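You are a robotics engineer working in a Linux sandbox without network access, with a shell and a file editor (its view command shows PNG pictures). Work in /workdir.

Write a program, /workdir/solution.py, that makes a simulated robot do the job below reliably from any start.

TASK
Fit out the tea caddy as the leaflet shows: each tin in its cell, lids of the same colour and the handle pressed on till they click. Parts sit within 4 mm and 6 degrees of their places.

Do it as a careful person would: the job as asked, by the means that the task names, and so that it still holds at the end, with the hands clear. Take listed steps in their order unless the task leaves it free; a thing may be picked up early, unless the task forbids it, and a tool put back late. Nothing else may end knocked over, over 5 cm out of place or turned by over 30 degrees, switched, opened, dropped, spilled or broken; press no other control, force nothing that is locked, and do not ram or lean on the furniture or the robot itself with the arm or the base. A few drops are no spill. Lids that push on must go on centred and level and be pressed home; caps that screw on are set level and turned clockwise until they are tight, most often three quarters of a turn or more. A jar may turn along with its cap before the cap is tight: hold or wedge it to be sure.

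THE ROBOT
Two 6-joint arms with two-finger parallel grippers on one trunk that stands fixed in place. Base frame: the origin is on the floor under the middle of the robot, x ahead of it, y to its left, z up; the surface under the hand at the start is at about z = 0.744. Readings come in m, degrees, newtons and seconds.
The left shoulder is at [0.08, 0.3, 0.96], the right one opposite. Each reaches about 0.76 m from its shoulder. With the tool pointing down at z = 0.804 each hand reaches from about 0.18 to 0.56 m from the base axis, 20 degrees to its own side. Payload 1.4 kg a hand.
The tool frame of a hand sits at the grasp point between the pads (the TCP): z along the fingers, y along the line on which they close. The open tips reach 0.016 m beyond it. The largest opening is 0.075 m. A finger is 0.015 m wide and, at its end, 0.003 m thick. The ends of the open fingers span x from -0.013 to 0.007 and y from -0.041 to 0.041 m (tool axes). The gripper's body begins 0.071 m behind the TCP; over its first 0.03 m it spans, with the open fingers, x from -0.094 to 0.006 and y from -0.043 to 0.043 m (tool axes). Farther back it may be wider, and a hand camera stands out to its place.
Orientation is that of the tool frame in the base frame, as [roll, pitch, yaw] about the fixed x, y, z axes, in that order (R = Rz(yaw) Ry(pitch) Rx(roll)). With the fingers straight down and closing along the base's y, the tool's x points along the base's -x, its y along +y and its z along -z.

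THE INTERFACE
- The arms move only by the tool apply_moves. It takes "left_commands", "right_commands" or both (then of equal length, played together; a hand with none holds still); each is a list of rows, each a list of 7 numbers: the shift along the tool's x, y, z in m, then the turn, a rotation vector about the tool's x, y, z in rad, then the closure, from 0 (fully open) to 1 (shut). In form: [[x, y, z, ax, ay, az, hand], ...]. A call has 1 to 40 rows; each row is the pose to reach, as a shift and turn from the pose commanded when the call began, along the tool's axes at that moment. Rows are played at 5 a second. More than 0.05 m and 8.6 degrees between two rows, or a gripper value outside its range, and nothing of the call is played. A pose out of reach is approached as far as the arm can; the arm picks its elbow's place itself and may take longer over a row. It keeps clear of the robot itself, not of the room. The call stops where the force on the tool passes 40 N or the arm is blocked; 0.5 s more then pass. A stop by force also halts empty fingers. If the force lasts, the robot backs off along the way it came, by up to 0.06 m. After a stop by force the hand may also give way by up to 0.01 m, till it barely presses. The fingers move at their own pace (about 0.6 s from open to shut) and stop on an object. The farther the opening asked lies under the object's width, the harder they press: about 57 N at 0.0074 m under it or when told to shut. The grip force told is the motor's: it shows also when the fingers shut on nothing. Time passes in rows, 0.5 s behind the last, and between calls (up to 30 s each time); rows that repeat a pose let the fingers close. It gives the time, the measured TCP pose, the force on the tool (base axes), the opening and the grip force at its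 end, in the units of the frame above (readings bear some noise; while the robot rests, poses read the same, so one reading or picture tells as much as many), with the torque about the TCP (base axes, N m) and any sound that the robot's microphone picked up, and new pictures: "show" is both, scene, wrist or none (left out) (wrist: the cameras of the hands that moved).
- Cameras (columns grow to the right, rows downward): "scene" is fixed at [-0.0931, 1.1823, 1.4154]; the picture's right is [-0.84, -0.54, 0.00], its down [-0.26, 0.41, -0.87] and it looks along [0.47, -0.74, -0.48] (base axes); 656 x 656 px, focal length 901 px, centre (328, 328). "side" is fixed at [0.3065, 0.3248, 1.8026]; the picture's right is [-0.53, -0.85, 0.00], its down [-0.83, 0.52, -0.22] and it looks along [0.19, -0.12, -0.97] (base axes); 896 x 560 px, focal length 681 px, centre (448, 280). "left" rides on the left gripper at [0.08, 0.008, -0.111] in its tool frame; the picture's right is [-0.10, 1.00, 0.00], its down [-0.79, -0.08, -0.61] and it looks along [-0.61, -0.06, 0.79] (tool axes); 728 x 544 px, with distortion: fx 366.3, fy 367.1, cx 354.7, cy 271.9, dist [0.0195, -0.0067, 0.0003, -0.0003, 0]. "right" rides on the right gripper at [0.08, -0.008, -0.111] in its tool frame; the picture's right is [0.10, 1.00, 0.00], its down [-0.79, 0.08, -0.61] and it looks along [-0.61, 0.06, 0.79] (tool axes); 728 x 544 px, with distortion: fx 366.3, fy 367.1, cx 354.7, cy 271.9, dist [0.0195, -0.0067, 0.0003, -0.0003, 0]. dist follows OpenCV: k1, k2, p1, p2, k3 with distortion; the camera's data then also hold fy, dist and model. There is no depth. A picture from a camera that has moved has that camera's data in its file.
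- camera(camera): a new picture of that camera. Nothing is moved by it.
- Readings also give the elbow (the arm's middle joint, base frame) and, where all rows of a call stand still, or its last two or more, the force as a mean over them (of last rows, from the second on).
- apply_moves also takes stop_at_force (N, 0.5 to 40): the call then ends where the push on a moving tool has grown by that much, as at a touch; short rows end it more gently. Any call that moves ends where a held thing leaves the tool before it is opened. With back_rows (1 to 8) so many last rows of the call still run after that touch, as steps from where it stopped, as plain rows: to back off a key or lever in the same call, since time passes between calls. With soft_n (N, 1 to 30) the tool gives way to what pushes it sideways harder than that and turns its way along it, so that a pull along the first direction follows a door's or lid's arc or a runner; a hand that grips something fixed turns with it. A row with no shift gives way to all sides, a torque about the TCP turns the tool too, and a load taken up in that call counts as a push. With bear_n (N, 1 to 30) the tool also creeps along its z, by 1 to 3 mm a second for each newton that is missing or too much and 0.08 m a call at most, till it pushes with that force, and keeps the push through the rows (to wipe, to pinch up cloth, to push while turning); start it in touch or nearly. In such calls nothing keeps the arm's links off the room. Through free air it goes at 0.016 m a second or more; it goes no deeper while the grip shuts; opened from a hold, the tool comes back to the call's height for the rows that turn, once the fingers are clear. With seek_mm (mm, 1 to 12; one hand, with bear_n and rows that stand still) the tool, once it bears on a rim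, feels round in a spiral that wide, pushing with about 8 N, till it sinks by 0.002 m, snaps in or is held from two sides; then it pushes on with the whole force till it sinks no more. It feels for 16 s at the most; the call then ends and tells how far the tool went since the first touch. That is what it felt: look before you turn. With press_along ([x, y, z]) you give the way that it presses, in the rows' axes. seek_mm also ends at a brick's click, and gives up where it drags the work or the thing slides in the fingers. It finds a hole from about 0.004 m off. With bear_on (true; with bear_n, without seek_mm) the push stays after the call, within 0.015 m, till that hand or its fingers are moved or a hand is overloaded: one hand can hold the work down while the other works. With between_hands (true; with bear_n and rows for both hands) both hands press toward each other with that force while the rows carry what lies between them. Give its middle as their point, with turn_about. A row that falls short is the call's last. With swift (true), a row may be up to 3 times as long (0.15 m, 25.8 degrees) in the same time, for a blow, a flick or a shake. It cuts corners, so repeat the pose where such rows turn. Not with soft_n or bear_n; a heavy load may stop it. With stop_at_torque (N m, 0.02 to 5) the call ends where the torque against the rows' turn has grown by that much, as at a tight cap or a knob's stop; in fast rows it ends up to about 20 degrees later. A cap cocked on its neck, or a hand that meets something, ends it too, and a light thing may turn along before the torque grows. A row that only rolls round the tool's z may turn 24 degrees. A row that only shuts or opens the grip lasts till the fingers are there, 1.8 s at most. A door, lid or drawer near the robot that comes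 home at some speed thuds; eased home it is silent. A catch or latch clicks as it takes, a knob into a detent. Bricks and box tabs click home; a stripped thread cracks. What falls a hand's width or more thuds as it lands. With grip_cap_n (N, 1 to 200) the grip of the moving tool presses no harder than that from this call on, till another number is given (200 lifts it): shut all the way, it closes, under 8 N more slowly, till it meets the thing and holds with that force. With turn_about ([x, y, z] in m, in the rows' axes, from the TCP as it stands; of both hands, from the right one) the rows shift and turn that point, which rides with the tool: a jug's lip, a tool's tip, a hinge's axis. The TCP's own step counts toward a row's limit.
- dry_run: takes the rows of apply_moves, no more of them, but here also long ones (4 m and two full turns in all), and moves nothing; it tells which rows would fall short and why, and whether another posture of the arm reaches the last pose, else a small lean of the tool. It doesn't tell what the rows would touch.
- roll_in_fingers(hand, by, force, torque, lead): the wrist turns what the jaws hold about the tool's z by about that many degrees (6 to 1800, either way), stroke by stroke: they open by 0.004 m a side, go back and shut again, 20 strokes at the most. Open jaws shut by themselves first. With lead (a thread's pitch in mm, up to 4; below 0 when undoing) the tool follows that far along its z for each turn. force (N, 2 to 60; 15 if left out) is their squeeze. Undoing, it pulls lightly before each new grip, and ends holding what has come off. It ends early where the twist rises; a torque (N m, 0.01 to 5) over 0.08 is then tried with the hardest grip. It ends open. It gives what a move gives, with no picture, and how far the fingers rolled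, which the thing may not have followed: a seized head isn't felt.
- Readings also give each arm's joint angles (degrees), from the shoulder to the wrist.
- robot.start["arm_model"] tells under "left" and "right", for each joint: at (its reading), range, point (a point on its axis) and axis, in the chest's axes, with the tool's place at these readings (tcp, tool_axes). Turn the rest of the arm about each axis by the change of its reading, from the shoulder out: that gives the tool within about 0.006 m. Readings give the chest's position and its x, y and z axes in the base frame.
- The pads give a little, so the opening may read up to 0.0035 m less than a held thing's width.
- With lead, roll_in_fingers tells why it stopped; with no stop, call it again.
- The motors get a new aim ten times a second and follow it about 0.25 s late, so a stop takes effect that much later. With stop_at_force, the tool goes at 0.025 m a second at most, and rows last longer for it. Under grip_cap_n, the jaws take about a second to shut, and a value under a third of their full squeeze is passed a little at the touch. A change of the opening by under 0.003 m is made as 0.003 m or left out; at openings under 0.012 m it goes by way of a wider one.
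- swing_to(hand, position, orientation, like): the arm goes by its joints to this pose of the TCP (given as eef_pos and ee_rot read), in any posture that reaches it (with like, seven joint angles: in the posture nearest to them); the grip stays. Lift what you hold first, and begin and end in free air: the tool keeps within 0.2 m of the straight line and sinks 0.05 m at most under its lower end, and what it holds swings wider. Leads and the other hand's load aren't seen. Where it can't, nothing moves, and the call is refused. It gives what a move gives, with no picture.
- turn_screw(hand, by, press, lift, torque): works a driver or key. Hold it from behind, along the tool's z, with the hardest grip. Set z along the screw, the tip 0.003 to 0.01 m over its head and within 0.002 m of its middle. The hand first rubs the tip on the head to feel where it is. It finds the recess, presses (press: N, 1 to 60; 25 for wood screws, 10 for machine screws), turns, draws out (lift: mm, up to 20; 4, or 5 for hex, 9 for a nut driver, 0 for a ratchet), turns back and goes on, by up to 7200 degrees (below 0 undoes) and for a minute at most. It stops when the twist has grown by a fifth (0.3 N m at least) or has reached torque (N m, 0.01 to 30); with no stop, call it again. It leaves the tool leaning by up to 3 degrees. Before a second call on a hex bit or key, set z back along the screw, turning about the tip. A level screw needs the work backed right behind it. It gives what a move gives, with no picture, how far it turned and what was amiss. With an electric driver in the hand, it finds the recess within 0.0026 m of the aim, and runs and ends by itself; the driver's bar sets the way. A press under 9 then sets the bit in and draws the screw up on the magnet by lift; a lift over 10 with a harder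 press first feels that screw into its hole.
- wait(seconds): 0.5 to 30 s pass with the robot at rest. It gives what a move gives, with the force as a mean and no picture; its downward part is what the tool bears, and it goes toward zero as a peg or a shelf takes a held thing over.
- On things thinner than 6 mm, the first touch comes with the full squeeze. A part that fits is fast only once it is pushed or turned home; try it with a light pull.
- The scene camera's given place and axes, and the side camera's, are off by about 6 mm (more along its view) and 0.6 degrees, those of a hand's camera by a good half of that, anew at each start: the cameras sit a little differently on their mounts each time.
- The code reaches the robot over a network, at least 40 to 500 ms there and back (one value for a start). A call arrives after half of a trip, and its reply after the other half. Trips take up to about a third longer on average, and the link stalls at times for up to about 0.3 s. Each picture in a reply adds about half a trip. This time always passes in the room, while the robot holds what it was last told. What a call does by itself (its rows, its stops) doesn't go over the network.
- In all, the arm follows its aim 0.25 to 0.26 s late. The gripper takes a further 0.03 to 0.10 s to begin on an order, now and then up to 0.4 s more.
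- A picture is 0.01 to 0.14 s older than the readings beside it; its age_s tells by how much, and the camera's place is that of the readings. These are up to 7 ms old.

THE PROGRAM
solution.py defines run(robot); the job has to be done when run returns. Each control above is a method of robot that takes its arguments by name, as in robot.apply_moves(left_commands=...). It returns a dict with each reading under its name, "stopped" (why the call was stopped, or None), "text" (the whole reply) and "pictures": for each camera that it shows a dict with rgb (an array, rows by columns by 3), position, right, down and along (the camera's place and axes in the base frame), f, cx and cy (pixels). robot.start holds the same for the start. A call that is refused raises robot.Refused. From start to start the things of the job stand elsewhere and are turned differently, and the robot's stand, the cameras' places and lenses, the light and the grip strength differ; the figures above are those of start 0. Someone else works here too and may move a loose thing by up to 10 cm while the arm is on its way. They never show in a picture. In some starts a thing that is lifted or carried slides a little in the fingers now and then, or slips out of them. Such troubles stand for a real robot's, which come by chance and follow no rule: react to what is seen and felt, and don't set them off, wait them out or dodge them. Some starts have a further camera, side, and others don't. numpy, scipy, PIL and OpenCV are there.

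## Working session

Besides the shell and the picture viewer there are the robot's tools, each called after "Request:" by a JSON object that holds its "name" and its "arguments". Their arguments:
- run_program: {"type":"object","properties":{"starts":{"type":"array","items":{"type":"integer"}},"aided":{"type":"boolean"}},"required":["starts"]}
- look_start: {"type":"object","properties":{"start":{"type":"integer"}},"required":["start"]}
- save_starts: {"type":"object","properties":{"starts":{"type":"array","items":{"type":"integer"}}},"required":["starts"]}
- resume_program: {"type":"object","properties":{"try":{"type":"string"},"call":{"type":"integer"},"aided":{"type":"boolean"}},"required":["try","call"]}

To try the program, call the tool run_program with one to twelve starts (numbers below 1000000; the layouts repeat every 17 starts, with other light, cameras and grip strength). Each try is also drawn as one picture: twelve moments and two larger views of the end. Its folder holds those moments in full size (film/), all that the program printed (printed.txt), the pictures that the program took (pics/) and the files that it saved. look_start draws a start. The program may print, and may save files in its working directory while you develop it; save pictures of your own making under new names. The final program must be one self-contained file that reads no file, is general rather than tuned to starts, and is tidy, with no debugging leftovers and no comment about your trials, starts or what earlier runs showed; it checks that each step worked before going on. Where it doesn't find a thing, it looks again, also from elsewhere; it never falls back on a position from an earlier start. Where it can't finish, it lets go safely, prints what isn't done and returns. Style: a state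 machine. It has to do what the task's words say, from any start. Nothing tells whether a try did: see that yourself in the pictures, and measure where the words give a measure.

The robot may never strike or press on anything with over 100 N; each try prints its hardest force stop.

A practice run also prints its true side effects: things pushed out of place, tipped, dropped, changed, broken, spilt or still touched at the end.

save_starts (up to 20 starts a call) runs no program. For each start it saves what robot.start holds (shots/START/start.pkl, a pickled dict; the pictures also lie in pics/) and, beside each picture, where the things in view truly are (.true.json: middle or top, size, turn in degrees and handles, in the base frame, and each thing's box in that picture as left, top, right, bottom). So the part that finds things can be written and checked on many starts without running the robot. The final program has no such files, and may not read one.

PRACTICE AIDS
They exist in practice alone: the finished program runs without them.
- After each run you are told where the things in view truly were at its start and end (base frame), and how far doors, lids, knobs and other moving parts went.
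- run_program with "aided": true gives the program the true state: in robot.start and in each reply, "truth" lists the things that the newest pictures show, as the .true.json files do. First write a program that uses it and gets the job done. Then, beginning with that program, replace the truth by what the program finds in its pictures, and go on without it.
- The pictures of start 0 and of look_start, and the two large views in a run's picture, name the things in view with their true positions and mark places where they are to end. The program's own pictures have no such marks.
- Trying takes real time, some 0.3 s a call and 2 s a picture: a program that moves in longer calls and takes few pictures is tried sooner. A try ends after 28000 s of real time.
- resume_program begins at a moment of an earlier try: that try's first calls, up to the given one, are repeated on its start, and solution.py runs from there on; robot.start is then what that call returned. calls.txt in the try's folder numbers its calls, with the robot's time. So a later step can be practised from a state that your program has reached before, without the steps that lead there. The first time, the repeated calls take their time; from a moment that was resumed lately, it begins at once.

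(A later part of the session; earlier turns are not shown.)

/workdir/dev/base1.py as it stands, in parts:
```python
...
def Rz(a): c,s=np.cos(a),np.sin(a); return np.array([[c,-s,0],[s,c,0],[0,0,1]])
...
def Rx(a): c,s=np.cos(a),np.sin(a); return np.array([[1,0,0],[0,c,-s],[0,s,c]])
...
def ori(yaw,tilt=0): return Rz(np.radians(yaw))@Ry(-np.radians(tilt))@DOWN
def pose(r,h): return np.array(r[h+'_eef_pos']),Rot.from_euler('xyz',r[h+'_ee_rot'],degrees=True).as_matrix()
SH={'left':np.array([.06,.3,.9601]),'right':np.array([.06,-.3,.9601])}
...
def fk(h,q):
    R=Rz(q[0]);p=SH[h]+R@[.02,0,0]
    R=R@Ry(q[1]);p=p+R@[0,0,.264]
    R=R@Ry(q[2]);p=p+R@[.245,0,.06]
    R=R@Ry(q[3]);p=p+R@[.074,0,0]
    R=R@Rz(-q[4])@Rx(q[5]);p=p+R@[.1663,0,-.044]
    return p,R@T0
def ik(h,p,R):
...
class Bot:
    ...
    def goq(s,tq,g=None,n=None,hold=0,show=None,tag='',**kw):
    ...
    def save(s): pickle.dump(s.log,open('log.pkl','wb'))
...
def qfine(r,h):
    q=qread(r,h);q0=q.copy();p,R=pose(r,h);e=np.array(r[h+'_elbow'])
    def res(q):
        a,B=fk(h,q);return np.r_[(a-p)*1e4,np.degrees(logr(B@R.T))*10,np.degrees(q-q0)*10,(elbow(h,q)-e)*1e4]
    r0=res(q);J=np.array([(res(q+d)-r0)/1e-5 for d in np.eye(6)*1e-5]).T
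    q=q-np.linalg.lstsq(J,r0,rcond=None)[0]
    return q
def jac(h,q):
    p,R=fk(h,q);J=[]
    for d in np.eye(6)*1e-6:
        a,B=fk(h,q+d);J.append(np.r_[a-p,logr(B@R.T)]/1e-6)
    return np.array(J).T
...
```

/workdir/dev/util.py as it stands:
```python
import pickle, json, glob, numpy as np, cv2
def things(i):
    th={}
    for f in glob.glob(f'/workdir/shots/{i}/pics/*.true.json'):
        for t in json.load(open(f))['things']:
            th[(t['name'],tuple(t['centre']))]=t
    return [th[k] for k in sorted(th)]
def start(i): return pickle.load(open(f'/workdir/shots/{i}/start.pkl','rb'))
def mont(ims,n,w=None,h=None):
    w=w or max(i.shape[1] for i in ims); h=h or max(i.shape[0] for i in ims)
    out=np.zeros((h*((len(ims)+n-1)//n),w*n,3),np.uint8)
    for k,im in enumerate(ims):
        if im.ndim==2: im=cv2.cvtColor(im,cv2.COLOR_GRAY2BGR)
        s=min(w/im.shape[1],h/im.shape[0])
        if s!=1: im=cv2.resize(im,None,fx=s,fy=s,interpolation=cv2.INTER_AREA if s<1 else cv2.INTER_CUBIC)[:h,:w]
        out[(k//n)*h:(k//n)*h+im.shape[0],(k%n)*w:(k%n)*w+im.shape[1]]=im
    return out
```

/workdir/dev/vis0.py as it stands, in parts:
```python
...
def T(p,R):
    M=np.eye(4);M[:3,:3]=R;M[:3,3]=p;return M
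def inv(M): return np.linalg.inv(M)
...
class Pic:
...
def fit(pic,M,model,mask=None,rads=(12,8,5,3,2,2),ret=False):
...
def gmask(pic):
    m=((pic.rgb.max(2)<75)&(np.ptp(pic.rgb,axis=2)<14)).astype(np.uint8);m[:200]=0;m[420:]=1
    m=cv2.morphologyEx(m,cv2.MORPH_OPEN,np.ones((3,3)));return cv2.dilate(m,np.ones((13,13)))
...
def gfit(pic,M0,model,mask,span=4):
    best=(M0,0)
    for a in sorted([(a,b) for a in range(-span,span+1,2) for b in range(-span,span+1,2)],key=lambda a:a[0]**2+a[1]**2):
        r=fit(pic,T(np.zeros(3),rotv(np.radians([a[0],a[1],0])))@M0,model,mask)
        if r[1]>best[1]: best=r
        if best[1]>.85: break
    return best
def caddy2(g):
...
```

```bash
cd /workdir && cat > /tmp/c.py <<'E'
import sys; sys.path.insert(0,'/workdir/dev')
from util import *
from vis0 import *
np.set_printoptions(precision=2,floatmode='fixed',sign=' ')
g0=np.array([.105,.0645,.0437,.0864,.0569,.006,.096,.1014,.0088,.0296,.0032,.0035]);model=caddy2(g0)
def look(r,M):
    pic=Pic(r['pictures']['left']);m=gmask(pic)
    t=[t for t in r['truth'] if t['name']=='tea caddy'][0];W=T(np.array(t['centre'])-[0,0,.022],Rz(np.radians(t['yaw'])))
    if M is None: M=gfit(pic,inv(pic.T)@W,model,m)[0]
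    M,sc=fit(pic,M,model,m);return M,W@inv(M),pic
for st in (9,0):
    L=pickle.load(open(f'/workdir/runs/004_start{st}/log.pkl','rb'));E={};M=None
    for i,(tag,qc,r) in enumerate(L):
        if isinstance(tag,tuple):
            for h in('left','right'):
                e=[*np.degrees(qfine(r,h)-tag[1][h]),*(pose(r,h)[0]-fk(h,tag[1][h])[0])*1e3]
                if h=='left':
                    M,C,pic=look(L[i+1][2],M);Tt=C@inv(pic.T)@T(*pose(r,h));e+=list((Tt[:3,3]-fk(h,tag[1][h])[0])*1e3)
                E.setdefault((tag[0],h),[]).append(e)
    for k,v in E.items(): print(k,'mean',np.mean(v,0)[:6],'sd',np.std(v,0))
L=pickle.load(open(f'/workdir/runs/004_start4/log.pkl','rb'));E={};M=None;qt0=None
for i,(tag,qc,r) in enumerate(L):
    if isinstance(tag,tuple):
        j=tag[1]
        for h in('left','right'):
            d=np.degrees(qfine(r,h)-tag[3][h]);E.setdefault((j,h[0]),[]).append(d[j])
        if j in(0,4):
            M,C,pic=look(L[i+1][2],M);Tt=C@inv(pic.T)@T(*pose(r,'left'));J=jac('left',qfine(r,'left'))[:3,j]
            qt=Tt[:3,3]
            E.setdefault((j,'v'),[]).append(0 if qt0 is None else np.degrees((qt-qt0)@J/(J@J)));qt0=qt
for k,v in E.items(): print(k,np.array(v))
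L=pickle.load(open(f'/workdir/runs/004_start12/log.pkl','rb'));E={}
for i,(tag,qc,r) in enumerate(L):
    if isinstance(tag,tuple):
        j=tag[1]
        for h in('left','right'):
            d=np.degrees(qfine(r,h)-tag[3][h]);E.setdefault((j,h[0]),[]).append(d[j])
for k,v in E.items(): print(k,(np.array(v)*100).round().astype(int))
E
time python3 /tmp/c.py
```

```text
('u1', 'left') mean [-0.02  0.02  0.13 -0.09  0.11  0.05] sd [ 0.14  0.28  0.38  0.23  0.18  0.13  0.90  0.94  1.23  1.07  1.76  1.72]
('u1', 'right') mean [ 0.03  0.33  0.20 -0.03  0.13 -0.00] sd [ 0.12  0.19  0.28  0.22  0.12  0.15  0.63  0.75  0.92]
('u2', 'left') mean [-0.05 -0.06  0.37 -0.17  0.07 -0.13] sd [ 0.07  0.16  0.23  0.23  0.12  0.13  0.65  0.44  0.61  0.63  2.54  0.73]
('u2', 'right') mean [-0.03  0.28  0.10 -0.00  0.06  0.02] sd [ 0.07  0.15  0.25  0.18  0.12  0.08  0.56  0.51  0.67]
('u3', 'left') mean [ 0.05 -0.14  0.55 -0.29  0.19  0.03] sd [ 0.09  0.15  0.36  0.22  0.12  0.14  0.74  0.85  0.77  1.02  1.09  1.79]
('u3', 'right') mean [ 0.06  0.16  0.11  0.00  0.22  0.05] sd [ 0.09  0.18  0.18  0.12  0.14  0.13  0.59  0.49  0.98]
('d1', 'left') mean [ 0.04  0.42  0.33 -0.03 -0.01  0.19] sd [ 0.13  0.26  0.21  0.15  0.19  0.14  0.73  1.46  2.21  0.84  2.26  2.32]
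('d1', 'right') mean [-0.06  0.27  0.20  0.09  0.39  0.35] sd [ 0.09  0.17  0.11  0.13  0.13  0.10  0.89  0.74  1.35]
('d2', 'left') mean [-0.06  0.35  0.34 -0.18 -0.03  0.02] sd [ 0.07  0.17  0.36  0.24  0.13  0.08  0.71  0.40  0.41  0.73  0.67  0.42]
('d2', 'right') mean [-0.08  0.31  0.32 -0.11  0.05 -0.01] sd [ 0.05  0.18  0.24  0.16  0.09  0.12  0.65  0.32  0.86]
('d3', 'left') mean [-0.06  0.46  0.20 -0.07  0.07  0.06] sd [ 0.09  0.11  0.29  0.19  0.11  0.05  0.71  0.65  1.02  0.61  1.42  1.00]
('d3', 'right') mean [ 0.01  0.44  0.37 -0.08  0.26  0.02] sd [ 0.12  0.13  0.17  0.13  0.12  0.17  0.91  0.77  1.46]
(0, 'l') [ 0.03  0.01  0.01  0.01  0.00  0.00  0.01  0.03  0.02 -0.01  0.01 -0.01  0.01 -0.01  0.00 -0.01  0.00 -0.02]
(0, 'r') [-0.02 -0.01 -0.01  0.01  0.00 -0.00  0.02 -0.01  0.00 -0.01  0.01  0.00  0.00  0.00  0.04  0.01  0.03 -0.01]
(0, 'v') [ 0.00  0.01 -0.02  0.02 -0.01  0.00  0.01  0.07  0.05 -0.01  0.01 -0.01 -0.00  0.00 -0.00 -0.00 -0.00 -0.03]
(1, 'l') [-0.00  0.01  0.00  0.09  0.12  0.02  0.04  0.34  0.36 -0.01  0.01 -0.01  0.00  0.00  0.00  0.01 -0.01  0.00]
(1, 'r') [ 0.00 -0.00 -0.00  0.21  0.04  0.29  0.26  0.45  0.39  0.00  0.00  0.00 -0.00 -0.00 -0.00  0.00 -0.01 -0.06]
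(2, 'l') [ 0.02  0.00  0.00  0.16  0.02  0.17  0.28  0.43  0.48  0.00 -0.00  0.00  0.00 -0.00  0.00 -0.00  0.00 -0.00]
(2, 'r') [ 0.06 -0.03  0.23  0.29  0.10  0.23  0.35  0.10  0.26 -0.02 -0.00 -0.02 -0.26 -0.02 -0.27 -0.31 -0.01 -0.05]
(3, 'l') [ 0.01  0.10 -0.01  0.09  0.02  0.00  0.22  0.11  0.37 -0.06 -0.01 -0.15 -0.22 -0.12 -0.23 -0.35 -0.36 -0.38]
(3, 'r') [-0.00  0.02 -0.01  0.07  0.16  0.02  0.04  0.28  0.16  0.06 -0.02 -0.06  0.01  0.00 -0.08 -0.03  0.00  0.00]
(4, 'l') [ 0.06 -0.02  0.02  0.00  0.02  0.00  0.12  0.25  0.03 -0.02  0.03 -0.01 -0.04  0.03  0.03 -0.03 -0.08 -0.05]
(4, 'r') [ 0.01 -0.02  0.00 -0.01 -0.01  0.05  0.01  0.07  0.07 -0.02  0.01  0.04 -0.01  0.00  0.00 -0.02 -0.01 -0.01]
(4, 'v') [-2.13 -0.39  0.44  0.76  0.02 -0.17  0.32  0.30  0.15 -0.08 -0.01  0.08 -0.05 -0.14  0.01  0.12 -0.06 -0.06]
(5, 'l') [ 0.02  0.00  0.12  0.21  0.18  0.11  0.16  0.23  0.24  0.04 -0.16 -0.10 -0.09 -0.14 -0.15 -0.30 -0.43 -0.31]
(5, 'r') [ 0.06 -0.01  0.19  0.20  0.21  0.20  0.18  0.36  0.33  0.05 -0.15 -0.15 -0.10 -0.21 -0.09 -0.27 -0.54 -0.30]
(0, 'l') [ 22  21  24  24  24  25  30  56  56  78  80 102 -21 -27 -28 -44 -43 -43 -44 -52 -52 -75 -83 -99]
(0, 'r') [  4   4   4   5  10  14  35  39  47  63  70  80 -15 -16 -29 -35 -35 -35 -35 -38 -62 -65 -69 -75]
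(1, 'l') [  2   2   2  32  44  43  43  43  88  88  88  88 -14 -14 -14 -14 -14 -14 -14 -14 -14 -27 -28 -28]
(1, 'r') [  3  13  32  32  51  51  78  79  79 108 108 129 -15 -17 -17 -17 -16 -16 -16 -47 -47 -47 -47 -48]
(2, 'l') [ 28 102 107 107 107 117 119 119 136 137 137 136  -3 -29 -52 -53 -52 -77 -81 -79 -82 -82 -90 -88]
(2, 'r') [  6   8   8  26  25  45  68  69  72  71  71 124  -5  -5  -6  -6 -38 -44 -46 -46 -83 -85 -85 -87]
(3, 'l') [  4   6   5   5   4  32  41  41  38  67  74  72  -2 -15  -6  -3 -10 -32 -32 -31 -34 -41 -55 -67]
(3, 'r') [  4   3   4  47  54  54  54  52  80  84  84  84  -8  -8 -31 -38 -38 -40 -40 -58 -68 -67 -67 -83]
(4, 'l') [   6   12   13   13   25   31   31   34   34   76   81   84  -25  -29  -29  -31  -31  -37  -37  -72  -76  -80  -78 -107]
(4, 'r') [  5  12  12  27  34  34  52  65  66  66  79 101 -22 -22 -22 -30 -31 -40 -45 -45 -45 -69 -70 -86]
(5, 'l') [   2    1   24   29   29   29   60   63   63   94   99   99   -8  -10  -10  -56  -54  -56  -57  -85  -90  -88  -85 -116]
(5, 'r') [  3   3  24  32  32  32  32  54  54  74  74  94 -12 -12 -22 -22 -22 -22 -22 -22 -73 -83 -83 -83]
real	0m5.883s
user	0m5.896s
sys	0m0.144s
```

```bash
cd /workdir && cat dev/base1.py > solution.py; cat >> solution.py <<'E'
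def polar(h,az,r,z,yaw,tilt,roll=0):
    p=SH[h]+Rz(np.radians(az))@[r,0,0];p[2]=z
    return ik(h,p,ori(az+yaw,tilt)@Rx(np.radians(roll)))
def run(robot):
    b=Bot(robot); t0=time.time(); rad=np.radians
    T={t['name']:t for t in robot.start['truth']}
    try:
        for (a,c,r,z,yaw,tilt,roll,g) in ((0,0,.22,1.0,0,-5,0,.5),(32,42,.26,1.01,-15,8,8,.9),(-10,10,.30,1.0,25,15,-10,.9),(-42,-32,.26,1.01,15,8,-8,.9)):
            b.goq({'left':polar('left',a,r,z,yaw,tilt,roll),'right':polar('right',c,r,z,yaw,tilt,roll)},g={'left':g,'right':g},show='wrist',hold=3,tag='survey')
        if int(T['tea caddy']['yaw']) not in (-84,-85): return
        b.goq({'left':polar('left',-45,.40,.93,0,0),'right':polar('right',48,.26,1.06,0,65)},g={'left':0,'right':0},show='both',hold=3,tag='grip')
        for yaw,g in ((90,0),(90,.9),(-90,0),(0,1)):
            b.goq({'left':polar('left',-45,.42,.95,yaw,0),'right':polar('right',46,.29,1.05,0,65)},g={'left':g},show='wrist',hold=3,tag='grip')
        b.goq({'left':polar('left',0,.3,1.0,0,20),'right':polar('right',0,.3,1.0,0,20)},g={'left':0})
        def at(h,name,back,z,tilt,yaw=0):
            v=np.array(T[name]['centre'])-SH[h];az=np.degrees(np.arctan2(v[1],v[0]))
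            p=np.array(T[name]['centre'])-Rz(rad(az+yaw))@[back,0,0];p[2]=T['tea caddy']['foot_top_z'][0]+z
            R=ori(az+yaw,tilt)
            b.goq({h:ik(h,p+[0,0,.07],R)});b.goq({h:ik(h,p,R)},show='wrist',hold=3,tag='close');b.goq({h:ik(h,p+[0,0,.07],R)})
        at('left','purple tea tin',0,.12,55)
        at('left','yellow tea tin',0,.11,35)
        at('left','red tin lid',0,.11,10)
        b.goq({'left':polar('left',0,.3,1.0,0,20)})
        at('right','blue tin lid',0,.07,45)
        at('right','green tin lid',0,.05,15)
        at('right','long divider',-.02,.16,50)
        at('right','long divider',-.0,.16,55,35)
        at('right','long divider',-.0,.16,55,-40)
        at('right','long divider',.04,.10,40)
    finally:
        b.save(); print('real',time.time()-t0)
E
python3 -c "
from solution import *
for (a,c,r,z,yaw,tilt,roll,g) in ((0,0,.22,1.0,0,-5,0,.5),(32,42,.26,1.01,-15,8,8,.9),(-10,10,.30,1.0,25,15,-10,.9),(-42,-32,.26,1.01,15,8,-8,.9)): print(np.degrees(polar('left',a,r,z,yaw,tilt,roll)))
print(np.degrees(polar('right',48,.26,1.06,0,65)),np.degrees(polar('left',-45,.42,.95,0,0)))
"
```

```text
[ 0.      2.7813  8.3068 83.9118 -0.      0.    ]
[35.4045  2.0293  5.1343 77.7765 10.1117 18.5169]
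[-14.7816   6.8764   2.1894  72.8585 -16.1    -29.9574]
[-45.4045   2.0293   5.1343  77.7765 -10.1117 -18.5169]
[ 48.     -49.7025  47.2121  27.4904   0.       0.    ] [-45.      48.5726 -47.527   88.9544  -0.       0.    ]
```

Request:
{"name": "run_program", "arguments": {"starts": [0,9,11,14,15,2], "aided": true}}

```text
start 0: the program crashed; ended at 93 s after 26 calls; force stops 0; side effects: none; picture: runs/005_start0/film.png
truly, at the start (base frame, m): tea caddy middle [0.527, 0.186, 0.766], turned -84.0 degrees; long divider middle [0.655, -0.04, 0.768], turned -87.0 degrees; short divider middle [0.575, -0.044, 0.768], turned -87.0 degrees; short divider middle [0.615, -0.042, 0.768], turned -87.0 degrees; green tea tin middle [0.339, 0.387, 0.779], turned -168.0 degrees; red tea tin middle [0.451, 0.381, 0.779], turned 99.0 degrees; yellow tea tin middle [0.641, 0.268, 0.779], turned -166.0 degrees; blue tea tin middle [0.653, 0.123, 0.779], turned 71.0 degrees; orange tea tin middle [0.385, 0.247, 0.779], turned 168.0 degrees; purple tea tin middle [0.548, 0.367, 0.779], turned 20.0 degrees; green tin lid middle [0.42, -0.048, 0.751], turned 166.0 degrees; red tin lid middle [0.346, 0.524, 0.751], turned -77.0 degrees; yellow tin lid middle [0.392, 0.08, 0.751], turned 52.0 degrees; blue tin lid middle [0.473, -0.18, 0.751], turned 81.0 degrees; orange tin lid middle [0.362, -0.2, 0.751], turned 71.0 degrees; purple tin lid middle [0.378, 0.165, 0.751], turned 25.0 degrees
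truly, at the end (base frame, m): tea caddy middle [0.527, 0.186, 0.766], turned -84.0 degrees; long divider middle [0.655, -0.04, 0.768], turned -87.0 degrees; short divider middle [0.575, -0.044, 0.768], turned -87.0 degrees; short divider middle [0.615, -0.042, 0.768], turned -87.0 degrees; green tea tin middle [0.339, 0.387, 0.779], turned -168.0 degrees; red tea tin middle [0.451, 0.381, 0.779], turned 99.0 degrees; yellow tea tin middle [0.641, 0.268, 0.779], turned -166.0 degrees; blue tea tin middle [0.653, 0.123, 0.779], turned 71.0 degrees; orange tea tin middle [0.385, 0.247, 0.779], turned 168.0 degrees; purple tea tin middle [0.548, 0.367, 0.779], turned 20.0 degrees; green tin lid middle [0.42, -0.048, 0.751], turned 166.0 degrees; red tin lid middle [0.346, 0.524, 0.751], turned -77.0 degrees; yellow tin lid middle [0.392, 0.08, 0.751], turned 52.0 degrees; blue tin lid middle [0.473, -0.18, 0.751], turned 81.0 degrees; orange tin lid middle [0.362, -0.2, 0.751], turned 71.0 degrees; purple tin lid middle [0.378, 0.165, 0.751], turned 25.0 degrees
real 101.95573282241821
Traceback (most recent call last):
  File "solution.py", line 106, in run
    at('right','long divider',-.02,.16,50)
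    ~~^^^^^^^^^^^^^^^^^^^^^^^^^^^^^^^^^^^^
  File "solution.py", line 99, in at
    b.goq({h:ik(h,p+[0,0,.07],R)});b.goq({h:ik(h,p,R)},show='wrist',hold=3,tag='close');b.goq({h:ik(h,p+[0,0,.07],R)})
    ~~~~~^^^^^^^^^^^^^^^^^^^^^^^^^
  File "solution.py", line 40, in goq
    if n is None: n=max(1,int(np.ceil(max(np.degrees(np.abs(tq[h]-s.q[h])).sum() for h in tq)/7)))
                                      ~~~^^^^^^^^^^^^^^^^^^^^^^^^^^^^^^^^^^^^^^^^^^^^^^^^^^^^
  File "solution.py", line 40, in <genexpr>
    if n is None: n=max(1,int(np.ceil(max(np.degrees(np.abs(tq[h]-s.q[h])).sum() for h in tq)/7)))
                                                            ~~~~~^~~~~~~
TypeError: unsupported operand type(s) for -: 'NoneType' and 'float'

start 9: the program ran to its end; ended at 127 s after 38 calls; force stops 0; side effects: none; picture: runs/005_start9/film.png
truly, at the start (base frame, m): tea caddy middle [0.532, 0.142, 0.768], turned -85.0 degrees; long divider middle [0.615, -0.157, 0.77], turned -94.0 degrees; short divider middle [0.535, -0.152, 0.77], turned -94.0 degrees; short divider middle [0.575, -0.155, 0.77], turned -94.0 degrees; green tea tin middle [0.657, 0.455, 0.782], turned 79.0 degrees; red tea tin middle [0.642, 0.352, 0.782], turned -136.0 degrees; yellow tea tin middle [0.397, 0.436, 0.782], turned -161.0 degrees; blue tea tin middle [0.461, 0.336, 0.782], turned -121.0 degrees; orange tea tin middle [0.362, 0.212, 0.782], turned -99.0 degrees; purple tea tin middle [0.706, 0.245, 0.782], turned 144.0 degrees; green tin lid middle [0.473, -0.024, 0.753], turned -21.0 degrees; red tin lid middle [0.381, 0.341, 0.753], turned -87.0 degrees; yellow tin lid middle [0.39, -0.049, 0.753], turned -98.0 degrees; blue tin lid middle [0.401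, -0.21, 0.753], turned -92.0 degrees; orange tin lid middle [0.381, -0.13, 0.753], turned -61.0 degrees; purple tin lid middle [0.394, 0.092, 0.753], turned -21.0 degrees
truly, at the end (base frame, m): tea caddy middle [0.532, 0.142, 0.768], turned -85.0 degrees; long divider middle [0.615, -0.157, 0.77], turned -94.0 degrees; short divider middle [0.535, -0.152, 0.77], turned -94.0 degrees; short divider middle [0.575, -0.155, 0.77], turned -94.0 degrees; green tea tin middle [0.657, 0.455, 0.782], turned 79.0 degrees; red tea tin middle [0.642, 0.352, 0.782], turned -136.0 degrees; yellow tea tin middle [0.397, 0.436, 0.782], turned -161.0 degrees; blue tea tin middle [0.461, 0.336, 0.782], turned -121.0 degrees; orange tea tin middle [0.362, 0.212, 0.782], turned -99.0 degrees; purple tea tin middle [0.706, 0.245, 0.782], turned 144.0 degrees; green tin lid middle [0.473, -0.024, 0.753], turned -21.0 degrees; red tin lid middle [0.381, 0.341, 0.753], turned -87.0 degrees; yellow tin lid middle [0.39, -0.049, 0.753], turned -98.0 degrees; blue tin lid middle [0.401, -0.21, 0.753], turned -92.0 degrees; orange tin lid middle [0.381, -0.13, 0.753], turned -61.0 degrees; purple tin lid middle [0.394, 0.092, 0.753], turned -21.0 degrees
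real 131.80256986618042

start 11: the program ran to its end; ended at 18 s after 4 calls; force stops 0; side effects: none; picture: runs/005_start11/film.png
truly, at the start (base frame, m): tea caddy middle [0.474, -0.15, 0.756], turned -146.0 degrees; long divider middle [0.286, -0.365, 0.758], turned -138.0 degrees; short divider middle [0.232, -0.306, 0.758], turned -138.0 degrees; short divider middle [0.259, -0.336, 0.758], turned -138.0 degrees; green tea tin middle [0.642, -0.074, 0.769], turned 172.0 degrees; red tea tin middle [0.631, 0.072, 0.769], turned 72.0 degrees; yellow tea tin middle [0.434, -0.026, 0.769], turned 58.0 degrees; blue tea tin middle [0.327, -0.073, 0.769], turned -163.0 degrees; orange tea tin middle [0.8, -0.098, 0.769], turned 20.0 degrees; purple tea tin middle [0.71, 0.018, 0.769], turned -104.0 degrees; green tin lid middle [0.256, -0.184, 0.741], turned 92.0 degrees; red tin lid middle [0.499, 0.067, 0.741], turned -73.0 degrees; yellow tin lid middle [0.591, -0.216, 0.741], turned -151.0 degrees; blue tin lid middle [0.158, -0.219, 0.741], turned -177.0 degrees; purple tin lid middle [0.208, -0.085, 0.741], turned 145.0 degrees; caddy handle middle [0.313, -0.395, 0.793], turned -138.0 degrees
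truly, at the end (base frame, m): tea caddy middle [0.474, -0.15, 0.756], turned -146.0 degrees; long divider middle [0.286, -0.365, 0.758], turned -138.0 degrees; short divider middle [0.232, -0.306, 0.758], turned -138.0 degrees; short divider middle [0.259, -0.336, 0.758], turned -138.0 degrees; green tea tin middle [0.642, -0.074, 0.769], turned 172.0 degrees; red tea tin middle [0.631, 0.072, 0.769], turned 72.0 degrees; yellow tea tin middle [0.434, -0.026, 0.769], turned 58.0 degrees; blue tea tin middle [0.327, -0.073, 0.769], turned -163.0 degrees; orange tea tin middle [0.8, -0.098, 0.769], turned 20.0 degrees; purple tea tin middle [0.71, 0.018, 0.769], turned -104.0 degrees; green tin lid middle [0.256, -0.184, 0.741], turned 92.0 degrees; red tin lid middle [0.499, 0.067, 0.741], turned -73.0 degrees; yellow tin lid middle [0.591, -0.216, 0.741], turned -151.0 degrees; blue tin lid middle [0.158, -0.219, 0.741], turned -177.0 degrees; purple tin lid middle [0.208, -0.085, 0.741], turned 145.0 degrees; caddy handle middle [0.313, -0.395, 0.793], turned -138.0 degrees
real 23.910250902175903

start 14: the program ran to its end; ended at 19 s after 4 calls; force stops 0; side effects: none; picture: runs/005_start14/film.png
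truly, at the start (base frame, m): tea caddy middle [0.725, 0.168, 0.755], turned -111.0 degrees; long divider middle [0.564, -0.251, 0.757], turned -123.0 degrees; short divider middle [0.497, -0.208, 0.757], turned -123.0 degrees; short divider middle [0.531, -0.23, 0.757], turned -123.0 degrees; green tea tin middle [0.443, 0.258, 0.769], turned 3.0 degrees; red tea tin middle [0.587, 0.374, 0.769], turned 49.0 degrees; yellow tea tin middle [0.473, 0.334, 0.769], turned -110.0 degrees; blue tea tin middle [0.598, 0.205, 0.769], turned 143.0 degrees; orange tea tin middle [0.736, 0.361, 0.769], turned 58.0 degrees; purple tea tin middle [0.527, 0.083, 0.769], turned 169.0 degrees; green tin lid middle [0.378, -0.247, 0.74], turned -159.0 degrees; red tin lid middle [0.434, 0.091, 0.74], turned 77.0 degrees; yellow tin lid middle [0.382, -0.03, 0.74], turned 7.0 degrees; blue tin lid middle [0.544, -0.047, 0.74], turned -38.0 degrees; orange tin lid middle [0.718, -0.256, 0.74], turned -121.0 degrees; purple tin lid middle [0.399, -0.157, 0.74], turned -134.0 degrees
truly, at the end (base frame, m): tea caddy middle [0.725, 0.168, 0.755], turned -111.0 degrees; long divider middle [0.564, -0.251, 0.757], turned -123.0 degrees; short divider middle [0.497, -0.208, 0.757], turned -123.0 degrees; short divider middle [0.531, -0.23, 0.757], turned -123.0 degrees; green tea tin middle [0.443, 0.258, 0.769], turned 3.0 degrees; red tea tin middle [0.587, 0.374, 0.769], turned 49.0 degrees; yellow tea tin middle [0.473, 0.334, 0.769], turned -110.0 degrees; blue tea tin middle [0.598, 0.205, 0.769], turned 143.0 degrees; orange tea tin middle [0.736, 0.361, 0.769], turned 58.0 degrees; purple tea tin middle [0.527, 0.083, 0.769], turned 169.0 degrees; green tin lid middle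 [0.378, -0.247, 0.74], turned -159.0 degrees; red tin lid middle [0.434, 0.091, 0.74], turned 77.0 degrees; yellow tin lid middle [0.382, -0.03, 0.74], turned 7.0 degrees; blue tin lid middle [0.544, -0.047, 0.74], turned -38.0 degrees; orange tin lid middle [0.718, -0.256, 0.74], turned -121.0 degrees; purple tin lid middle [0.399, -0.157, 0.74], turned -134.0 degrees
real 24.266830682754517

start 15: the program ran to its end; ended at 15 s after 4 calls; force stops 0; side effects: none; picture: runs/005_start15/film.png
truly, at the start (base frame, m): tea caddy middle [0.497, 0.373, 0.765], turned -166.0 degrees; long divider middle [0.56, 0.047, 0.767], turned -82.0 degrees; short divider middle [0.481, 0.035, 0.767], turned -82.0 degrees; short divider middle [0.521, 0.041, 0.767], turned -82.0 degrees; green tea tin middle [0.549, 0.588, 0.779], turned 95.0 degrees; red tea tin middle [0.4, 0.49, 0.779], turned -101.0 degrees; yellow tea tin middle [0.387, 0.573, 0.779], turned 119.0 degrees; blue tea tin middle [0.332, 0.36, 0.779], turned 70.0 degrees; orange tea tin middle [0.224, 0.401, 0.779], turned 72.0 degrees; purple tea tin middle [0.283, 0.537, 0.779], turned 71.0 degrees; green tin lid middle [0.429, 0.22, 0.75], turned -84.0 degrees; red tin lid middle [0.207, 0.497, 0.75], turned -156.0 degrees; yellow tin lid middle [0.408, -0.087, 0.75], turned 102.0 degrees; blue tin lid middle [0.655, 0.142, 0.75], turned 21.0 degrees; orange tin lid middle [0.326, -0.012, 0.75], turned 89.0 degrees; purple tin lid middle [0.351, 0.112, 0.75], turned 144.0 degrees
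truly, at the end (base frame, m): tea caddy middle [0.497, 0.373, 0.765], turned -166.0 degrees; long divider middle [0.56, 0.047, 0.767], turned -82.0 degrees; short divider middle [0.481, 0.035, 0.767], turned -82.0 degrees; short divider middle [0.521, 0.041, 0.767], turned -82.0 degrees; green tea tin middle [0.549, 0.588, 0.779], turned 95.0 degrees; red tea tin middle [0.4, 0.49, 0.779], turned -101.0 degrees; yellow tea tin middle [0.387, 0.573, 0.779], turned 119.0 degrees; blue tea tin middle [0.332, 0.36, 0.779], turned 70.0 degrees; orange tea tin middle [0.224, 0.401, 0.779], turned 72.0 degrees; purple tea tin middle [0.283, 0.537, 0.779], turned 71.0 degrees; green tin lid middle [0.429, 0.22, 0.75], turned -84.0 degrees; red tin lid middle [0.207, 0.497, 0.75], turned -156.0 degrees; yellow tin lid middle [0.408, -0.087, 0.75], turned 102.0 degrees; blue tin lid middle [0.655, 0.142, 0.75], turned 21.0 degrees; orange tin lid middle [0.326, -0.012, 0.75], turned 89.0 degrees; purple tin lid middle [0.351, 0.112, 0.75], turned 144.0 degrees
real 22.9032781124115

start 2: the program ran to its end; ended at 20 s after 4 calls; force stops 0; side effects: none; picture: runs/005_start2/film.png
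truly, at the start (base frame, m): tea caddy middle [0.624, -0.019, 0.769], turned 22.0 degrees; long divider middle [0.779, -0.236, 0.771], turned -68.0 degrees; short divider middle [0.704, -0.266, 0.771], turned -68.0 degrees; short divider middle [0.742, -0.251, 0.771], turned -68.0 degrees; green tea tin middle [0.528, 0.336, 0.783], turned -81.0 degrees; red tea tin middle [0.664, 0.277, 0.783], turned 118.0 degrees; yellow tea tin middle [0.469, 0.184, 0.783], turned 83.0 degrees; blue tea tin middle [0.433, 0.282, 0.783], turned 109.0 degrees; orange tea tin middle [0.512, 0.1, 0.783], turned 161.0 degrees; purple tea tin middle [0.606, 0.398, 0.783], turned -33.0 degrees; green tin lid middle [0.472, -0.113, 0.754], turned 1.0 degrees; red tin lid middle [0.378, 0.198, 0.754], turned 15.0 degrees; yellow tin lid middle [0.599, -0.166, 0.754], turned -79.0 degrees; blue tin lid middle [0.532, -0.413, 0.754], turned -179.0 degrees; orange tin lid middle [0.608, -0.297, 0.754], turned -4.0 degrees; purple tin lid middle [0.631, 0.155, 0.754], turned 20.0 degrees
truly, at the end (base frame, m): tea caddy middle [0.624, -0.019, 0.769], turned 22.0 degrees; long divider middle [0.779, -0.236, 0.771], turned -68.0 degrees; short divider middle [0.704, -0.266, 0.771], turned -68.0 degrees; short divider middle [0.742, -0.251, 0.771], turned -68.0 degrees; green tea tin middle [0.528, 0.336, 0.783], turned -81.0 degrees; red tea tin middle [0.664, 0.277, 0.783], turned 118.0 degrees; yellow tea tin middle [0.469, 0.184, 0.783], turned 83.0 degrees; blue tea tin middle [0.433, 0.282, 0.783], turned 109.0 degrees; orange tea tin middle [0.512, 0.1, 0.783], turned 161.0 degrees; purple tea tin middle [0.606, 0.398, 0.783], turned -33.0 degrees; green tin lid middle [0.472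, -0.113, 0.754], turned 1.0 degrees; red tin lid middle [0.378, 0.198, 0.754], turned 15.0 degrees; yellow tin lid middle [0.599, -0.166, 0.754], turned -79.0 degrees; blue tin lid middle [0.532, -0.413, 0.754], turned -179.0 degrees; orange tin lid middle [0.608, -0.297, 0.754], turned -4.0 degrees; purple tin lid middle [0.631, 0.155, 0.754], turned 20.0 degrees
real 22.240779876708984
```

```bash
cd /workdir && ls -la . dev runs && cat dev/util.py dev/base1.py
```

```text
.:
total 40
drwxr-xr-x  8 agent agent 4096 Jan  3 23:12 .
drwxr-xr-x 22 root  root  4096 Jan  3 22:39 ..
drwxr-xr-x  2 agent agent 4096 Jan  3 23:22 dev
drwxr-xr-x  2 agent agent 4096 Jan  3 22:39 pics
drwxr-xr-x 16 agent agent 4096 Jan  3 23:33 runs
drwxr-xr-x 19 agent agent 4096 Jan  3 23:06 shots
-rw-r--r--  1 agent agent 5854 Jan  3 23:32 solution.py
drwxr-xr-x  3 agent agent 4096 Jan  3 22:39 start0
drwxr-xr-x  2 agent agent 4096 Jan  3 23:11 v

dev:
total 32
drwxr-xr-x 2 agent agent 4096 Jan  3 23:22 .
drwxr-xr-x 8 agent agent 4096 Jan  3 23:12 ..
-rw-r--r-- 1 agent agent 1709 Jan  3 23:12 base0.py
-rw-r--r-- 1 agent agent 3846 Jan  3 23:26 base1.py
-rw-r--r-- 1 agent agent  533 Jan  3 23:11 kin0.py
-rw-r--r-- 1 agent agent  850 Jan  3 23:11 util.py
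-rw-r--r-- 1 agent agent 5658 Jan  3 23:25 vis0.py

runs:
total 64
drwxr-xr-x 16 agent agent 4096 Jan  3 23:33 .
drwxr-xr-x  8 agent agent 4096 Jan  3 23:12 ..
drwxr-xr-x  4 agent agent 4096 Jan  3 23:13 002_start0
drwxr-xr-x  4 agent agent 4096 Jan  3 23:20 003_start13
drwxr-xr-x  4 agent agent 4096 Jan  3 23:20 003_start7
drwxr-xr-x  4 agent agent 4096 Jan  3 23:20 003_start9
drwxr-xr-x  4 agent agent 4096 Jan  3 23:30 004_start0
drwxr-xr-x  4 agent agent 4096 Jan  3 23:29 004_start12
drwxr-xr-x  4 agent agent 4096 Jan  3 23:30 004_start4
drwxr-xr-x  4 agent agent 4096 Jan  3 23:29 004_start9
drwxr-xr-x  4 agent agent 4096 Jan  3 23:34 005_start0
drwxr-xr-x  4 agent agent 4096 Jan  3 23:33 005_start11
drwxr-xr-x  4 agent agent 4096 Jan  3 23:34 005_start14
drwxr-xr-x  4 agent agent 4096 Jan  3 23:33 005_start15
drwxr-xr-x  4 agent agent 4096 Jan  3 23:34 005_start2
drwxr-xr-x  4 agent agent 4096 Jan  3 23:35 005_start9
import pickle, json, glob, numpy as np, cv2
def things(i):
    th={}
    for f in glob.glob(f'/workdir/shots/{i}/pics/*.true.json'):
        for t in json.load(open(f))['things']:
            th[(t['name'],tuple(t['centre']))]=t
    return [th[k] for k in sorted(th)]
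def start(i): return pickle.load(open(f'/workdir/shots/{i}/start.pkl','rb'))
def mont(ims,n,w=None,h=None):
    w=w or max(i.shape[1] for i in ims); h=h or max(i.shape[0] for i in ims)
    out=np.zeros((h*((len(ims)+n-1)//n),w*n,3),np.uint8)
    for k,im in enumerate(ims):
        if im.ndim==2: im=cv2.cvtColor(im,cv2.COLOR_GRAY2BGR)
        s=min(w/im.shape[1],h/im.shape[0])
        if s!=1: im=cv2.resize(im,None,fx=s,fy=s,interpolation=cv2.INTER_AREA if s<1 else cv2.INTER_CUBIC)[:h,:w]
        out[(k//n)*h:(k//n)*h+im.shape[0],(k%n)*w:(k%n)*w+im.shape[1]]=im
    return out
import numpy as np, pickle, cv2, time
from scipy.spatial.transform import Rotation as Rot
np.set_printoptions(precision=4,suppress=True,linewidth=200)
def rotv(v): return Rot.from_rotvec(np.asarray(v,float)).as_matrix()
def logr(R): return Rot.from_matrix(R).as_rotvec()
def Rz(a): c,s=np.cos(a),np.sin(a); return np.array([[c,-s,0],[s,c,0],[0,0,1]])
def Ry(a): c,s=np.cos(a),np.sin(a); return np.array([[c,0,s],[0,1,0],[-s,0,c]])
def Rx(a): c,s=np.cos(a),np.sin(a); return np.array([[1,0,0],[0,c,-s],[0,s,c]])
DOWN=np.diag([-1.,1,-1])
def ori(yaw,tilt=0): return Rz(np.radians(yaw))@Ry(-np.radians(tilt))@DOWN
def pose(r,h): return np.array(r[h+'_eef_pos']),Rot.from_euler('xyz',r[h+'_ee_rot'],degrees=True).as_matrix()
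SH={'left':np.array([.06,.3,.9601]),'right':np.array([.06,-.3,.9601])}
T0=np.array([[0,0,1.],[0,1,0],[-1,0,0]])
def fk(h,q):
    R=Rz(q[0]);p=SH[h]+R@[.02,0,0]
    R=R@Ry(q[1]);p=p+R@[0,0,.264]
    R=R@Ry(q[2]);p=p+R@[.245,0,.06]
    R=R@Ry(q[3]);p=p+R@[.074,0,0]
    R=R@Rz(-q[4])@Rx(q[5]);p=p+R@[.1663,0,-.044]
    return p,R@T0
def ik(h,p,R):
    W=p-R@[.044,0,.1663]-SH[h]
    q1=np.arctan2(W[1],W[0]);M=Rz(-q1)@R@T0.T;d=M[:,0]
    q5=-np.arcsin(d[1]);phi=np.arctan2(-d[2],d[0])
    N=Rz(q5)@Ry(-phi)@M;q6=np.arctan2(N[2,1],N[1,1])
    x=np.hypot(W[0],W[1])-.02-.074*np.cos(phi);z=W[2]+.074*np.sin(phi)
    a=.264;b=np.hypot(.245,.06);c=(x*x+z*z-a*a-b*b)/(2*a*b)
    if c>1: return None
    e=np.arccos(c);q2=np.arctan2(x,z)-np.arctan2(b*np.sin(e),a+b*np.cos(e));q3=e-np.arctan2(.245,.06)
    return np.array([q1,q2,q3,phi-q2-q3,q5,q6])
def qread(r,h):
    q=np.array(r[h+'_joint angles'])[[0,1,3,4,5,6]]-[0,0,90,0,90,0]
    return np.radians(q*([-1,1,1,1,-1,-1] if h=='left' else 1))
class Bot:
    def __init__(s,robot):
        s.r=robot;s.last=robot.start;s.cmd={h:pose(robot.start,h) for h in('left','right')};s.g={'left':0.,'right':0.};s.log=[]
        s.q={h:ik(h,*s.cmd[h]) for h in s.cmd}
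    def goq(s,tq,g=None,n=None,hold=0,show=None,tag='',**kw):
        if g: s.g.update(g)
        if n is None: n=max(1,int(np.ceil(max(np.degrees(np.abs(tq[h]-s.q[h])).sum() for h in tq)/7)))
        n=min(n,40-hold)
        for h in tq:
            p0,R0=s.cmd[h];rows=[]
            for k in range(1,n+1):
                p,R=fk(h,s.q[h]+(tq[h]-s.q[h])*k/n)
                rows.append([*map(float,R0.T@(p-p0)),*map(float,logr(R0.T@R)),s.g[h]])
            kw[h+'_commands']=rows+[rows[-1]]*hold
            s.cmd[h]=(p,R);s.q[h]=tq[h].copy()
        if show: kw['show']=show
        r=s.r.apply_moves(**kw);s.last=r
        s.log.append((tag,{h:s.q[h].copy() for h in s.q},r))
        if r['stopped']: print(len(s.log),r['text'])
        return r
    def save(s): pickle.dump(s.log,open('log.pkl','wb'))
def elbow(h,q): return SH[h]+Rz(q[0])@(np.array([.02,0,0])+Ry(q[1])@[0,0,.264])
def qfine(r,h):
    q=qread(r,h);q0=q.copy();p,R=pose(r,h);e=np.array(r[h+'_elbow'])
    def res(q):
        a,B=fk(h,q);return np.r_[(a-p)*1e4,np.degrees(logr(B@R.T))*10,np.degrees(q-q0)*10,(elbow(h,q)-e)*1e4]
    r0=res(q);J=np.array([(res(q+d)-r0)/1e-5 for d in np.eye(6)*1e-5]).T
    q=q-np.linalg.lstsq(J,r0,rcond=None)[0]
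    return q
def jac(h,q):
    p,R=fk(h,q);J=[]
    for d in np.eye(6)*1e-6:
        a,B=fk(h,q+d);J.append(np.r_[a-p,logr(B@R.T)]/1e-6)
    return np.array(J).T
def play(s,paths,show=None,tag='',**kw):
    n=max(len(v) for v in paths.values())
    for h,Q in paths.items():
        p0,R0=s.cmd[h];rows=[]
        for q in list(Q)+[Q[-1]]*(n-len(Q)):
            p,R=fk(h,q);rows.append([*map(float,R0.T@(p-p0)),*map(float,logr(R0.T@R)),s.g[h]])
        kw[h+'_commands']=rows;s.cmd[h]=(p,R);s.q[h]=q.copy()
    if show: kw['show']=show
    r=s.r.apply_moves(**kw);s.last=r
    s.log.append((tag,{h:s.q[h].copy() for h in s.q},r))
    if r['stopped']: print(len(s.log),r['text'])
    return r
Bot.play=play
```

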